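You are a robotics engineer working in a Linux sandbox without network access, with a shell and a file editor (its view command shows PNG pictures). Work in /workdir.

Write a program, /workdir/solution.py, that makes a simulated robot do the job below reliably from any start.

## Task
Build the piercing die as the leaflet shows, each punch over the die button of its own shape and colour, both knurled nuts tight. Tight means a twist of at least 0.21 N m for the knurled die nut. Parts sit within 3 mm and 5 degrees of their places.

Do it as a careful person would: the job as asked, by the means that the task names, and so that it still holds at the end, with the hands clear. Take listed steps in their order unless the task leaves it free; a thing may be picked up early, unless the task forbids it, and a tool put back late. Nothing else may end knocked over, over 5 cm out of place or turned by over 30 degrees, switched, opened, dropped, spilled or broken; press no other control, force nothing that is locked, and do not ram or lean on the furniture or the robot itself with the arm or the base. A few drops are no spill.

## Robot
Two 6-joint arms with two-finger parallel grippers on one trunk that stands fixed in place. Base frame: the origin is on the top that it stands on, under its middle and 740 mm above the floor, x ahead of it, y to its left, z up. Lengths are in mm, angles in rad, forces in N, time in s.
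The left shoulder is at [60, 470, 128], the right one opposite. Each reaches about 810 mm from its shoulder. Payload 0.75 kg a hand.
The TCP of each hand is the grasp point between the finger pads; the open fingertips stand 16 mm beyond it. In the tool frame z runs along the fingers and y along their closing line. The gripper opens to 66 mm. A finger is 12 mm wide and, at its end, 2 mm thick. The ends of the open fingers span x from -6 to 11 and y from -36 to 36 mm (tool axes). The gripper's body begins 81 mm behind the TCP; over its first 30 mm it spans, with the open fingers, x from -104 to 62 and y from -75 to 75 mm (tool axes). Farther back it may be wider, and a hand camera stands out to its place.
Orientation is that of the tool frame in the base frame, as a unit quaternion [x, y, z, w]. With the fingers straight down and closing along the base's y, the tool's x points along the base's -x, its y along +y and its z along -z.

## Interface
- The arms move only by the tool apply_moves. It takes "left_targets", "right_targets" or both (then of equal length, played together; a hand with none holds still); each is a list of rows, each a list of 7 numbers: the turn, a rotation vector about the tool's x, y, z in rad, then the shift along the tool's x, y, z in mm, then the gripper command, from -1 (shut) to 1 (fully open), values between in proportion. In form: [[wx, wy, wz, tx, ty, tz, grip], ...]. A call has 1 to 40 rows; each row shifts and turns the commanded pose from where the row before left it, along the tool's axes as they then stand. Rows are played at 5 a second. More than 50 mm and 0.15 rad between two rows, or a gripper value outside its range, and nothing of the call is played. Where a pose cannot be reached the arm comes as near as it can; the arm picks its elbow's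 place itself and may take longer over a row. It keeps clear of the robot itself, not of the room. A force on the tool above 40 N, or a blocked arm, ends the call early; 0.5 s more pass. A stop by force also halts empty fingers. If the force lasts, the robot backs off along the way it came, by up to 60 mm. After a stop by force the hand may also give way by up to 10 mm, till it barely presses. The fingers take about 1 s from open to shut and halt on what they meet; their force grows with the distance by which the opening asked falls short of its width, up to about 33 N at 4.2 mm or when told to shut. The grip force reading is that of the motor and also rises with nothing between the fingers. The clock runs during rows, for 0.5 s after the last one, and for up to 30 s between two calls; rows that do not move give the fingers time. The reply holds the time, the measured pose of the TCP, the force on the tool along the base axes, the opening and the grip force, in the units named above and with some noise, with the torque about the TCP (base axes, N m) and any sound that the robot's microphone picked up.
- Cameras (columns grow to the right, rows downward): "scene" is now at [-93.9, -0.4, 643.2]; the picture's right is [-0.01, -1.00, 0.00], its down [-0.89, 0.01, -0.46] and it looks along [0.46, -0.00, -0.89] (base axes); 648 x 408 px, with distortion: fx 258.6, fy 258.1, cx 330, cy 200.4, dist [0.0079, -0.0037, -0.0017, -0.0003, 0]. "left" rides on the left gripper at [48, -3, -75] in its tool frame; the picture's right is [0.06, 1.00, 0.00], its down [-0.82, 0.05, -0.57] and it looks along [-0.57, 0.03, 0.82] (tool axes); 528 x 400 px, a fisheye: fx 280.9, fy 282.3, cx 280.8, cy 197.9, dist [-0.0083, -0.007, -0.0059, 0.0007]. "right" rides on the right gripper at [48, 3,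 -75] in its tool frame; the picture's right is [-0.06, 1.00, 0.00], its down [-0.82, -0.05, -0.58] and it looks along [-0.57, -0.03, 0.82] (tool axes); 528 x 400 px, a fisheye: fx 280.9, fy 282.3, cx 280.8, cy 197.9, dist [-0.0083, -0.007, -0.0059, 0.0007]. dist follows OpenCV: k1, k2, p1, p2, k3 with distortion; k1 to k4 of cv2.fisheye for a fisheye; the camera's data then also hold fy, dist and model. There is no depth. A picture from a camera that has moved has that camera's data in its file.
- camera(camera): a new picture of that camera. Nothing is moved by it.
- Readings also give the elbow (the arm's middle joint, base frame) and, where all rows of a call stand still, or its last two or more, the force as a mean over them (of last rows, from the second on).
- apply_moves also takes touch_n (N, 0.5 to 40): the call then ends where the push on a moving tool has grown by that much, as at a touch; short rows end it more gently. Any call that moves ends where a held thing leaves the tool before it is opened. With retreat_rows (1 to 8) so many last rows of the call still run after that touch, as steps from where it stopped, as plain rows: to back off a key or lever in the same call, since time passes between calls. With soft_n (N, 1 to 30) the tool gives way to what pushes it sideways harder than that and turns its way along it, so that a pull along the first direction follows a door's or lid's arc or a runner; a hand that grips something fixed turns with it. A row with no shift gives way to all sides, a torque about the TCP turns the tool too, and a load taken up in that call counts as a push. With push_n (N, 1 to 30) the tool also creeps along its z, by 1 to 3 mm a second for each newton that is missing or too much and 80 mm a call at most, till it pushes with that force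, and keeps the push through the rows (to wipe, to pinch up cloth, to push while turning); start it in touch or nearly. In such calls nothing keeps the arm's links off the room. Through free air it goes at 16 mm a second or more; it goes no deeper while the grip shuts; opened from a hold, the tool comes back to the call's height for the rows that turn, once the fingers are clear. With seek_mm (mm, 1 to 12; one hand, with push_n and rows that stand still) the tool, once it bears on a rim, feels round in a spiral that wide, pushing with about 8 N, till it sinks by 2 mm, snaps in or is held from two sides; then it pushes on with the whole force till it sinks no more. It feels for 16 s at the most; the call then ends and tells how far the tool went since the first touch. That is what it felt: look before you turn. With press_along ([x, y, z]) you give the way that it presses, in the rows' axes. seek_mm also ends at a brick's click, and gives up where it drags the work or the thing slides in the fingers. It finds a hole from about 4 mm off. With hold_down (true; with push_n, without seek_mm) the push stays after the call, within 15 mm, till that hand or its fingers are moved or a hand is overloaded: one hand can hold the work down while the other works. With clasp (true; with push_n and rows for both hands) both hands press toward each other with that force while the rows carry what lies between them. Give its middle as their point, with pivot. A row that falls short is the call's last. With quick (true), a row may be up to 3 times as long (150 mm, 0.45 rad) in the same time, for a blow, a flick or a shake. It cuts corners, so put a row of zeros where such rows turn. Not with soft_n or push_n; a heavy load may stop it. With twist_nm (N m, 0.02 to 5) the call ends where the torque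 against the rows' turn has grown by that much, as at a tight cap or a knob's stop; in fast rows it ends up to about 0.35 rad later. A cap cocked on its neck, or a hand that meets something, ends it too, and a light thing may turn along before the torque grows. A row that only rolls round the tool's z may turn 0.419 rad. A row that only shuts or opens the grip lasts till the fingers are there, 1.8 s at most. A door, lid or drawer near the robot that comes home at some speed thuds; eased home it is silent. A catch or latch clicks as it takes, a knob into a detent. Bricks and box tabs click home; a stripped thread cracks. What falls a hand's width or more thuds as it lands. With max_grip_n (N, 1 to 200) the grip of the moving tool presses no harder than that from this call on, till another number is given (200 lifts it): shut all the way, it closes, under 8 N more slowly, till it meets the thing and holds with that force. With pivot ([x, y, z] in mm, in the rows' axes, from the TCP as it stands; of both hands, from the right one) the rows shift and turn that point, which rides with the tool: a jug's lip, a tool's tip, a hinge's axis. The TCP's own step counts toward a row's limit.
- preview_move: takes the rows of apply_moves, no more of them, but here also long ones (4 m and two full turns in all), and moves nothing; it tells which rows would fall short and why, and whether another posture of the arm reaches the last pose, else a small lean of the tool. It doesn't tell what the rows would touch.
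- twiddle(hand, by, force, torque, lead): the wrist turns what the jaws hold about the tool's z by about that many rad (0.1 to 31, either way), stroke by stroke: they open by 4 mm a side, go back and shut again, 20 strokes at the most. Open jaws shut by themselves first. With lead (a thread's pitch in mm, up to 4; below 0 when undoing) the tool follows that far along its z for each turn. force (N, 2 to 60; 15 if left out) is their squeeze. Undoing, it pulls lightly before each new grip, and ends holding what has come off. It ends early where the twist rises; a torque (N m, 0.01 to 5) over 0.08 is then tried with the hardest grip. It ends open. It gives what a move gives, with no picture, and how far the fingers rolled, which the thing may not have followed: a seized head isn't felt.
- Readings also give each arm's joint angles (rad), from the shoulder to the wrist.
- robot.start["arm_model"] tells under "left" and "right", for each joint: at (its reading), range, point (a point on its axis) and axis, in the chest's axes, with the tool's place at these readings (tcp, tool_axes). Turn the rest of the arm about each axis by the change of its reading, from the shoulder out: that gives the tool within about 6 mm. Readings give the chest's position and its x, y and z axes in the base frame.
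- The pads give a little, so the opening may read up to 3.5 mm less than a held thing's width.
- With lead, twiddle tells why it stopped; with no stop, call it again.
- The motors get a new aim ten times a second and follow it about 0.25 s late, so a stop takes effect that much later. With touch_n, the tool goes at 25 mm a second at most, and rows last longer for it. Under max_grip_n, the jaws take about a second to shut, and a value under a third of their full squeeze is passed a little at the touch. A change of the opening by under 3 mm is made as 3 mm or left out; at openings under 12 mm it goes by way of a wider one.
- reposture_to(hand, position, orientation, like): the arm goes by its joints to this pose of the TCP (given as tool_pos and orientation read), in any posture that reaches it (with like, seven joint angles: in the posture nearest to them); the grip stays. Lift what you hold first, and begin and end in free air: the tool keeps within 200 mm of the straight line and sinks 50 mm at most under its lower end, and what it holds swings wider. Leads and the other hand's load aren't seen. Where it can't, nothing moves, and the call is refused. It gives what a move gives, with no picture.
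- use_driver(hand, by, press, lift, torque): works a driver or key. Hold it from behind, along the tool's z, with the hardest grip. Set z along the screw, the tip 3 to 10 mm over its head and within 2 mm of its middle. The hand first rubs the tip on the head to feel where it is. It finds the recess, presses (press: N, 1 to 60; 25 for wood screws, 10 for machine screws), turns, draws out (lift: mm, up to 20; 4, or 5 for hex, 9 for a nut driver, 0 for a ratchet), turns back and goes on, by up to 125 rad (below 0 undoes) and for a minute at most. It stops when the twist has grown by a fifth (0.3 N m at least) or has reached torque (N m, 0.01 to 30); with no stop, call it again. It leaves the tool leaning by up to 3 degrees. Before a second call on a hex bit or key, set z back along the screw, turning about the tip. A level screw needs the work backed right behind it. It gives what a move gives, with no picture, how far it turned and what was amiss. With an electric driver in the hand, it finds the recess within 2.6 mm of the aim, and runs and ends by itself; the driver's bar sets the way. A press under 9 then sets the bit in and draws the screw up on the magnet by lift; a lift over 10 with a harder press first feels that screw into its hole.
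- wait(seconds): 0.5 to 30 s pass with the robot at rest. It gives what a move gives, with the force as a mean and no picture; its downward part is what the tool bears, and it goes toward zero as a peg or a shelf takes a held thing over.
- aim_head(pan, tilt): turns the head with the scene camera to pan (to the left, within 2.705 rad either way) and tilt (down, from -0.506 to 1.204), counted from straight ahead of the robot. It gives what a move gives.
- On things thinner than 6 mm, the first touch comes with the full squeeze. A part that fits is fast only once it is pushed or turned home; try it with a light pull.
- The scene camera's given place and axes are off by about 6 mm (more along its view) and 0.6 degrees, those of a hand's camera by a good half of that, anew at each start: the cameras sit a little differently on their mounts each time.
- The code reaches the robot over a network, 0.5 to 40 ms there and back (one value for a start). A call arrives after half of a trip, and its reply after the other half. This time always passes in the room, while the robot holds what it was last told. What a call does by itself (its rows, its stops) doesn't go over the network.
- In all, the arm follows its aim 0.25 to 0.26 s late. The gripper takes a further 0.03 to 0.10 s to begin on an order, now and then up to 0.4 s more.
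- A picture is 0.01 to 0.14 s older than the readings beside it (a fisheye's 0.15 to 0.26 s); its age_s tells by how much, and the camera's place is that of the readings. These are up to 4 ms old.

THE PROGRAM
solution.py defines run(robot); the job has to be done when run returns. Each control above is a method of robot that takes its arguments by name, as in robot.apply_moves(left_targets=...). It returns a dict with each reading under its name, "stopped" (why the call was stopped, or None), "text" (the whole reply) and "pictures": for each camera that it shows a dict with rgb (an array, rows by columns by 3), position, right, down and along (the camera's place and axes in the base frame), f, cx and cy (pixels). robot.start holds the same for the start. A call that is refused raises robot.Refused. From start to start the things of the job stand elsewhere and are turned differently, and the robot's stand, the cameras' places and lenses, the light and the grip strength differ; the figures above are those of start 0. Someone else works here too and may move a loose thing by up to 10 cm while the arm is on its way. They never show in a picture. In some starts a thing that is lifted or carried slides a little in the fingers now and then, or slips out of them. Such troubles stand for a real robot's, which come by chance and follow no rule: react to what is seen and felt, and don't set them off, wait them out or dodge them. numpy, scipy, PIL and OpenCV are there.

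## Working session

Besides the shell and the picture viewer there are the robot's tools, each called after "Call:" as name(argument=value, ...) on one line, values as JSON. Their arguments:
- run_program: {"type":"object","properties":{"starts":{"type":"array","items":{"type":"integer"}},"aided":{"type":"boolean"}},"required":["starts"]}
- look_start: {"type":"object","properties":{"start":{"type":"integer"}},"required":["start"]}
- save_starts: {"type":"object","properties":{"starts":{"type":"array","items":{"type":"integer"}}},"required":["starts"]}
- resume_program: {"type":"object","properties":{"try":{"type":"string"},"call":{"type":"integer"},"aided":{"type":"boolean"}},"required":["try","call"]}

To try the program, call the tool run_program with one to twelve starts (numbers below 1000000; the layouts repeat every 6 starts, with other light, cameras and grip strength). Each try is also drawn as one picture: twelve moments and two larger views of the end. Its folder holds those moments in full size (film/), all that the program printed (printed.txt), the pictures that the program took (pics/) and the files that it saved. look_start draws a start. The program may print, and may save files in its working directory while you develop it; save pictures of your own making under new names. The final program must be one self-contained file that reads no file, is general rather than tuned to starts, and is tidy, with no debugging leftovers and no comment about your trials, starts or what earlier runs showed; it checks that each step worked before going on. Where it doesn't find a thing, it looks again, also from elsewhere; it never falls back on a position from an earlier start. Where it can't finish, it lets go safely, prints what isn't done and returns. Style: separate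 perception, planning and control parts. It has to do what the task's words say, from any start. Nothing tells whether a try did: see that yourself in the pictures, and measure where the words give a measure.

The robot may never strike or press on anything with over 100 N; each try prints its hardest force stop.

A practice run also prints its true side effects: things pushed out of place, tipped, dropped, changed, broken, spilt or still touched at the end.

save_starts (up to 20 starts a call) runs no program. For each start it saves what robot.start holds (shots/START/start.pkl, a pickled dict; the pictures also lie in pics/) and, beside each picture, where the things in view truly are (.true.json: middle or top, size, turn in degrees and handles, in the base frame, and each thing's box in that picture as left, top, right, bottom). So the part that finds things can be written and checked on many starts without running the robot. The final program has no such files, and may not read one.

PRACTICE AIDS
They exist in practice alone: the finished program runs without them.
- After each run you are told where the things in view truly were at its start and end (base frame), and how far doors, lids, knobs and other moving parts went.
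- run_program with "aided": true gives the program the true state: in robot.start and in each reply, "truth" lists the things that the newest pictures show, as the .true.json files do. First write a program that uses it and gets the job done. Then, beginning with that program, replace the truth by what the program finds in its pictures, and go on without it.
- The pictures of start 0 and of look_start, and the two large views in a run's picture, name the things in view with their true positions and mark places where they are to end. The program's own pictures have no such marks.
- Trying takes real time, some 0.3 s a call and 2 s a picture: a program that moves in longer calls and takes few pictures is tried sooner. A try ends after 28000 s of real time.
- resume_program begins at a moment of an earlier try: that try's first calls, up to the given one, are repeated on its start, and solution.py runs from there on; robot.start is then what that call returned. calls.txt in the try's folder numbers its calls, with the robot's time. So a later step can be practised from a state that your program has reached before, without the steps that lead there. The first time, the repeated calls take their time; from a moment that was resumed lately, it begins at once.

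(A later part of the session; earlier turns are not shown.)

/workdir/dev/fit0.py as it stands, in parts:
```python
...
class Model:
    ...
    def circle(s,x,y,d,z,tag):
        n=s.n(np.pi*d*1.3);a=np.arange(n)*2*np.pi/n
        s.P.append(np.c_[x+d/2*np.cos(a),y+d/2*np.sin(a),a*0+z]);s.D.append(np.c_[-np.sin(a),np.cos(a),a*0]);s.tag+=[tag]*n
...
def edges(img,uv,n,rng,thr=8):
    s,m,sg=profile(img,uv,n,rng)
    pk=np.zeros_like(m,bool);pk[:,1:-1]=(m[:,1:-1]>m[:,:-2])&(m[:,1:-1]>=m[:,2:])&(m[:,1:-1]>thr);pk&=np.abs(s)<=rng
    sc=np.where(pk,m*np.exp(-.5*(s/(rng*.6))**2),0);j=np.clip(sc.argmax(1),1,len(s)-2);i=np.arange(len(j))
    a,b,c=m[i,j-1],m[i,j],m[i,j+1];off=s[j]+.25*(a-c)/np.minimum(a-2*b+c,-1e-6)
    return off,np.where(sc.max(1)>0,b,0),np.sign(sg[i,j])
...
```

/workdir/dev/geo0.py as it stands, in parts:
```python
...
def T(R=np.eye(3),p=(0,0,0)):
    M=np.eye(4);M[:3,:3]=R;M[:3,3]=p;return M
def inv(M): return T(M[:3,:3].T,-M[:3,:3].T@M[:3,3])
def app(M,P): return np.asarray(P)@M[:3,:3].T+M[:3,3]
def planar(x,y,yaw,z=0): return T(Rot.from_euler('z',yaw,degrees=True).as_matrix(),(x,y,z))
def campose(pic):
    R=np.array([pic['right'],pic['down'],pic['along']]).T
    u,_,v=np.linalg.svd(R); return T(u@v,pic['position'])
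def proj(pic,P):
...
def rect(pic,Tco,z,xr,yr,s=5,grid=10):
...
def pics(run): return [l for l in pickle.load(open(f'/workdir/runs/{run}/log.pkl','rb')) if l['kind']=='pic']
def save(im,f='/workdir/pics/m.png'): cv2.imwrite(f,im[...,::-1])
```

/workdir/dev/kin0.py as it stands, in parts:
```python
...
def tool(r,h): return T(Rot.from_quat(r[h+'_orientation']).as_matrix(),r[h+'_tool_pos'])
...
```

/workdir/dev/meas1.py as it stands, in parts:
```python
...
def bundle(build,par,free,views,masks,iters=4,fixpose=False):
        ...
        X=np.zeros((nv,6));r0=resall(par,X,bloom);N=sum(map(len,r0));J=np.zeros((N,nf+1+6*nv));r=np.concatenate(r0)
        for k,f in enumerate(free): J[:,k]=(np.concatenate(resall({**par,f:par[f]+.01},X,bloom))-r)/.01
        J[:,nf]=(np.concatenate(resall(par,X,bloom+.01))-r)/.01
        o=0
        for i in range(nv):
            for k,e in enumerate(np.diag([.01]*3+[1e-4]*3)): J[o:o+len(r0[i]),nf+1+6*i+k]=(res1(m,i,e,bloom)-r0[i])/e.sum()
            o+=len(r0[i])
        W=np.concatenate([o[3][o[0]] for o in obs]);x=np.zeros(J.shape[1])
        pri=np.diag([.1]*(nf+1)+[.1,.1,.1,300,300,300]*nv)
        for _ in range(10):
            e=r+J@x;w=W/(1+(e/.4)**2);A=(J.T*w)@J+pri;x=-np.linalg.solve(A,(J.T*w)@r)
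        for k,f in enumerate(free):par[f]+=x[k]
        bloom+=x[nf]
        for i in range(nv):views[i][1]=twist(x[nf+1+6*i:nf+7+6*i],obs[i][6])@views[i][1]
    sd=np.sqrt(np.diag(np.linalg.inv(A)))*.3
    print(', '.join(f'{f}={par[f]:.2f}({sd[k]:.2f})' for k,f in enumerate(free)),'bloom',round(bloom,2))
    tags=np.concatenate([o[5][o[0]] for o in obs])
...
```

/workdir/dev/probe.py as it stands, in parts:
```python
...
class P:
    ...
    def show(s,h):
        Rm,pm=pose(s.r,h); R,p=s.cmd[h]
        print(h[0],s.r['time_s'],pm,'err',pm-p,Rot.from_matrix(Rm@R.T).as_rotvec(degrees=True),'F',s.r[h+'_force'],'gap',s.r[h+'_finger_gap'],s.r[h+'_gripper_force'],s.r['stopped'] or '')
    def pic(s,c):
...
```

View /workdir/pics/m.png

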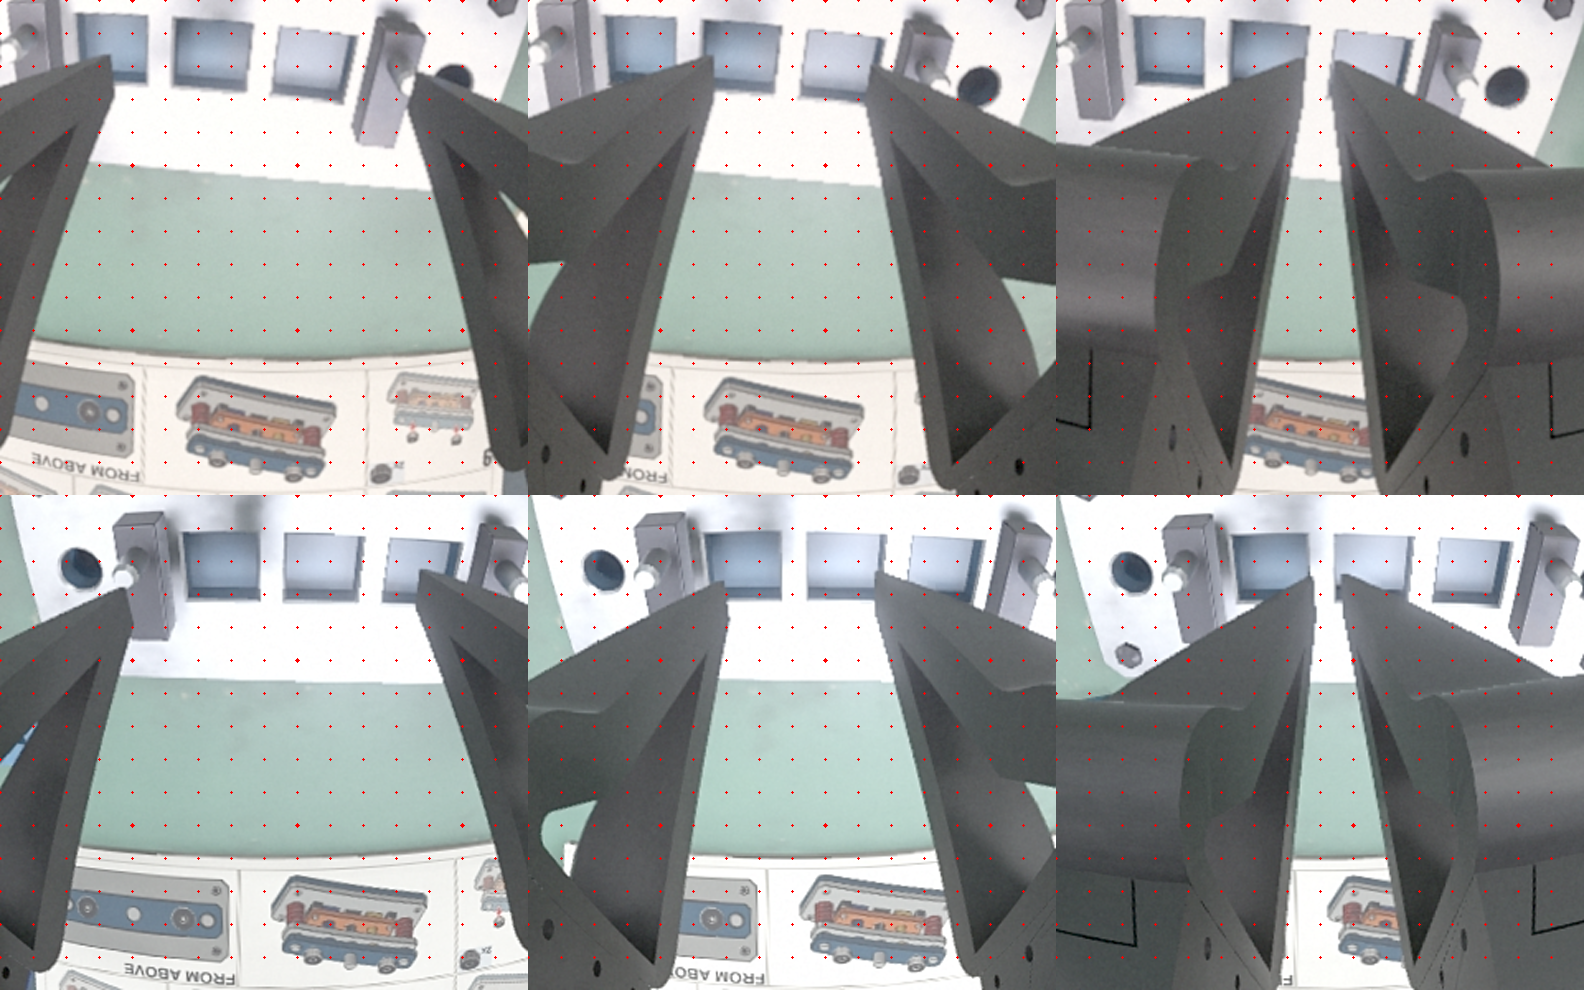

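View /workdir/pics/m2.png

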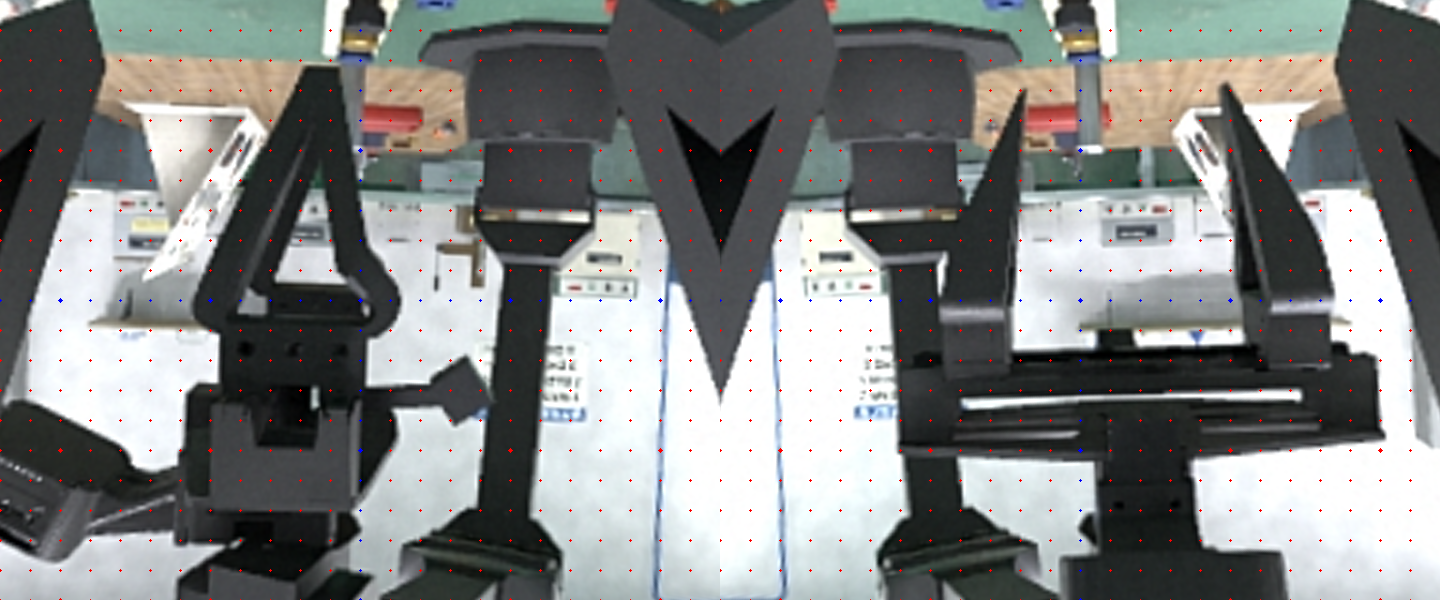

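Call:
save_starts(starts=[12,13,14,15,16,17,18,19,20,21,22,23,24,25,26,27,28,29])

```text
shots/12: start.pkl, pics/000_scene.true.json, pics/000_right.true.json, pics/000_left.true.json
shots/13: start.pkl, pics/000_scene.true.json, pics/000_right.true.json, pics/000_left.true.json
shots/14: start.pkl, pics/000_scene.true.json, pics/000_right.true.json, pics/000_left.true.json
shots/15: start.pkl, pics/000_scene.true.json, pics/000_right.true.json, pics/000_left.true.json
shots/16: start.pkl, pics/000_scene.true.json, pics/000_right.true.json, pics/000_left.true.json
shots/17: start.pkl, pics/000_scene.true.json, pics/000_right.true.json, pics/000_left.true.json
shots/18: start.pkl, pics/000_scene.true.json, pics/000_right.true.json, pics/000_left.true.json
shots/19: start.pkl, pics/000_scene.true.json, pics/000_right.true.json, pics/000_left.true.json
shots/20: start.pkl, pics/000_scene.true.json, pics/000_right.true.json, pics/000_left.true.json
shots/21: start.pkl, pics/000_scene.true.json, pics/000_right.true.json, pics/000_left.true.json
shots/22: start.pkl, pics/000_scene.true.json, pics/000_right.true.json, pics/000_left.true.json
shots/23: start.pkl, pics/000_scene.true.json, pics/000_right.true.json, pics/000_left.true.json
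shots/24: start.pkl, pics/000_scene.true.json, pics/000_right.true.json, pics/000_left.true.json
shots/25: start.pkl, pics/000_scene.true.json, pics/000_right.true.json, pics/000_left.true.json
shots/26: start.pkl, pics/000_scene.true.json, pics/000_right.true.json, pics/000_left.true.json
shots/27: start.pkl, pics/000_scene.true.json, pics/000_right.true.json, pics/000_left.true.json
shots/28: start.pkl, pics/000_scene.true.json, pics/000_right.true.json, pics/000_left.true.json
shots/29: start.pkl, pics/000_scene.true.json, pics/000_right.true.json, pics/000_left.true.json
```

```bash
cd /workdir/dev; python3 -c "
from geo0 import *
ims=[]
for i in (12,13,14,15,16,17,18,19,20,21,22,23):
    s=pickle.load(open(f'/workdir/shots/{i}/start.pkl','rb'));p=s['pictures']['scene']
    im=rect(p,inv(campose(p))@planar(150,0,-90),10,440,230,.6,0);ims.append(im)
save(np.vstack([np.hstack(ims[i:i+3]) for i in range(0,12,3)]))
from kin0 import *
for i in range(0,30,5):
    s=pickle.load(open(f'/workdir/shots/{i}/start.pkl','rb'))
    print([(inv(tool(s,h))@campose(s['pictures'][h]))[:3,3].round(1).tolist() for h in('left','right')],s['pictures']['left']['cx'],s['pictures']['left']['dist'],s['pictures']['scene']['dist'],s['pictures']['scene']['cx'])
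"
```

```text
[[47.3, -3.2, -75.8], [47.8, 2.2, -74.5]] 280.8 [-0.01 -0.01 -0.01  0.  ] [ 0.01 -0.   -0.   -0.    0.  ] 330.0
[[47.3, -3.4, -75.7], [47.6, 2.3, -74.5]] 280.8 [-0.01 -0.01 -0.01  0.  ] [ 0.01 -0.   -0.   -0.    0.  ] 330.0
[[47.7, -3.3, -75.5], [47.6, 2.2, -74.5]] 280.8 [-0.01 -0.01 -0.01  0.  ] [ 0.01 -0.   -0.   -0.    0.  ] 330.0
[[47.4, -2.9, -75.6], [47.5, 2.2, -74.6]] 280.8 [-0.01 -0.01 -0.01  0.  ] [ 0.01 -0.   -0.   -0.    0.  ] 330.0
[[47.1, -2.9, -75.6], [47.6, 2.0, -74.4]] 280.8 [-0.01 -0.01 -0.01  0.  ] [ 0.01 -0.   -0.   -0.    0.  ] 330.0
[[47.6, -3.3, -75.3], [47.7, 2.4, -74.4]] 280.8 [-0.01 -0.01 -0.01  0.  ] [ 0.01 -0.   -0.   -0.    0.  ] 330.0
```

View /workdir/pics/m.png

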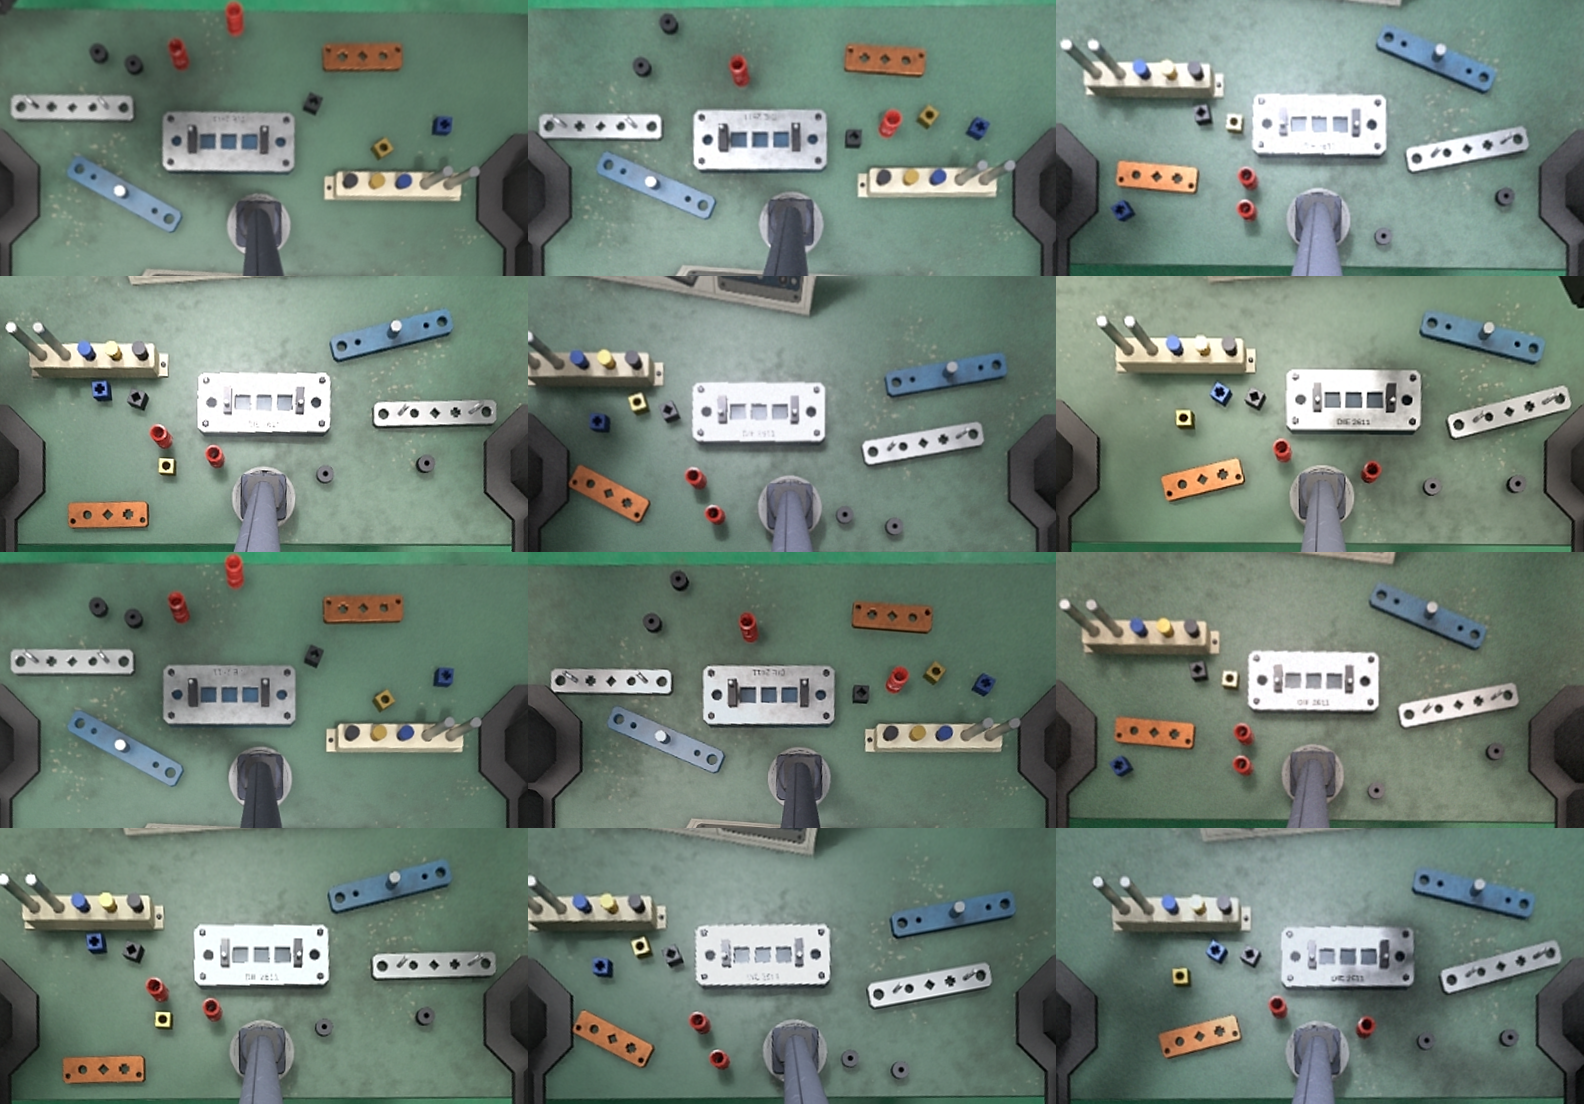

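```bash
cd /workdir/dev; sed -i 's/pri=np.diag(\[.1\]\*(nf+1)+/pri=np.diag([.1]*nf+[1e7]+/' meas1.py; cat > meas3.py <<'EOF'
from meas1 import *
from kin0 import *
from scipy.optimize import least_squares
L=[l for l in pics('006_start3') if l.get('tag')=='finger']
L=[l for l in L if l['r'][l['cam']+'_finger_gap']>15]
mount={h:inv(tool(l['r'],h))@campose(l['pic']) for l in L for h in [l['cam']]}
def se3(x): return T(Rot.from_rotvec(x[3:]).as_matrix(),x[:3])
def lines(g,gap):
    A=np.array([g[0],g[1],16]);B=np.array([-g[0],g[2],g[10]]);C=np.array([g[3],g[4],-40]);A2=np.array([g[5],g[6],g[7]]);D=np.array([g[8],g[9],-20])
    P=[];Dd=[]
    for s in(-1,1):
        for a,b,t in((A,B,np.linspace(.2,.8,8)),(B,C,np.linspace(.05,.95,30)),(A2,D,np.linspace(.05,.9,24))):
            p=a+t[:,None]*(b-a);p[:,1]=s*(p[:,1]+gap/2);d=(b-a)*(1,s,1);P.append(p);Dd.append(np.tile(d/np.linalg.norm(d),(len(t),1)))
    return np.vstack(P),np.vstack(Dd)
g0=np.array([5.5,0,0,-24,4,5.5,2,16,15,13,16.]);x=np.r_[g0,np.zeros(12)];x0=x.copy()
def cam(x,h): return inv(T(p=x[11:17][:3] if h=='left' else x[17:20])@mount[h]@se3(np.r_[0,0,0,x[14:17] if h=='left' else x[20:23]]))
for rng in(12,10,8,6,4,3,2,2,1.5):
    obs=[]
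    for l in L:
        h=l['cam'];gap=l['r'][h+'_finger_gap'];P,D=lines(x,gap);C=cam(x,h);p=l['pic']
        uv=proj(p,app(C,P));t=proj(p,app(C,P+.1*D))-uv;t/=np.linalg.norm(t,axis=1)[:,None];n=np.c_[-t[:,1],t[:,0]]
        off,st,sg=edges(p['rgb'].astype(np.float32),uv,n,rng,20);obs.append((n,(uv*n).sum(1)+off,st/(st+30)))
    def res(x):
        return np.concatenate([((proj(l['pic'],app(cam(x,l['cam']),lines(x,l['r'][l['cam']+'_finger_gap'])[0]))*n).sum(1)-d)*w for l,(n,d,w) in zip(L,obs)]+[(x-x0)/np.r_[[10]*11,[10,10,10,.005,.005,.005]*2]])
    s=least_squares(res,x,loss='soft_l1',f_scale=rng/8);x=s.x
print(x[:11],x[11:14],np.degrees(x[14:17]),x[17:20],np.degrees(x[20:23]),np.median(np.abs(s.fun)))
for h in mount: print(h,np.round(mount[h],4).tolist())
ims=[]
for l in (L[0],L[2],L[5],L[8]):
    h=l['cam'];im=cv2.resize(l['pic']['rgb'],None,fx=2,fy=2,interpolation=cv2.INTER_CUBIC)
    for u in proj(l['pic'],app(cam(x,h),lines(x,l['r'][h+'_finger_gap'])[0])):cv2.circle(im,tuple(np.round((u*2+.5)*8).astype(int)),8,(255,0,255),-1,cv2.LINE_AA,3)
    ims.append(im[220:720,130:930])
save(np.vstack([np.hstack(ims[:2]),np.hstack(ims[2:])]))
EOF
python3 meas3.py; python3 meas2.py | head -6 | cut -c1-330; python3 meas1.py | head -1 | cut -c150-600; python3 meas3.py >/dev/null
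```

```text
[  3.51  -0.04   0.02 -23.97   5.59   6.44   1.72  15.99  13.5   17.46  16.42] [-4.01  1.    1.83] [-0.11  0.11 -0.03] [ 0.99 -0.23 -0.75] [ 0.08 -0.3   0.35] 0.07336032816726337
left [[0.0582, -0.8181, -0.5721, 47.3623], [0.9983, 0.047, 0.0343, -3.1561], [-0.0011, -0.5731, 0.8195, -75.5218], [0.0, 0.0, 0.0, 1.0]]
right [[-0.0606, -0.8177, -0.5725, 47.6563], [0.9982, -0.0492, -0.0354, 2.2098], [0.0008, -0.5735, 0.8192, -74.5186], [0.0, 0.0, 0.0, 1.0]]
19 0.71; 20 0.71; 13 0.87; 14 0.87; 15 0.7; W=41.12(0.04), c=3.68(0.09), H=8.42(0.08), px=34.30(0.04), rd=14.83(0.07), dd=18.57(0.11), cl=16.96(0.10), cw=8.60(0.11), nx=58.53(0.05), ny=-10.03(0.05), nd=8.78(0.06) bloom 0.0
{'cross': (100, 0.53), 'dia': (87, 0.49), 'pin': (129, 0.33), 'pl.bot': (209, 0.13), 'pl.top': (594, 0.12), 'round': (90, 0.4)}
24 0.82; 25 0.6; 26 0.65; 27 0.54; 28 0.38; 30 0.31; 23 0.74; W=38.74(0.02), c=5.63(0.07), H=11.82(0.09), px=34.21(0.03), rd=14.95(0.05), dd=18.84(0.07), cl=16.75(0.09), cw=8.11(0.10), hx=85.00(0.04), hd=17.15(0.04), sx=57.57(0.05), sd=7.48(0.03), sh=49.04(0.15) bloom -0.0
{'bore': (261, 0.35), 'cross': (86, 0.41), 'dia': (120, 0.23), 'pl.bot': (148, 0.08), 'pl.top': (993, 0.16), 'round': (154, 0.39), 'stud.side': (304, 0.38), 'stud.top': (121, 0.46)}
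21 0.6; 22 0.27; 23 0.77; 24 0.56; 4 0.87; 5 0.85; W=38.65(0.04), c=5.82(0.11), H=10.55(0.13), hx=85.13(0.06), hd=16.77(0.06), sx=57.99(0.06), sd=9.55(0.07), kd=16.83(0.05), kh=30.47(0.20) bloom 0.0
{'bore': (280, 0.3), 'pl.bot': (275, 0.17), 'pl.top': (975, 0.19), 'shank.bot': (58, 0.28), 'shank.side': (39, 0.4), 'shank.top': (136, 0.22), 'stud': (172, 0.31)}
=215.65(0.04), W=95.00(0.02), c=7.61(0.04), H=23.37(0.13), pk=26.08(0.02), pk2=25.94(0.02), px=34.14(0.01), hd=16.97(0.02), bl=13.35(0.02), bw=41.60(0.02), bx=58.34(0.01), by=0.02(0.01), bh=13.09(0.04), nx=57.93(0.03), ny=-9.84(0.02), nd=5.59(0.02), nh=28.01(0.08) bloom -0.0
```

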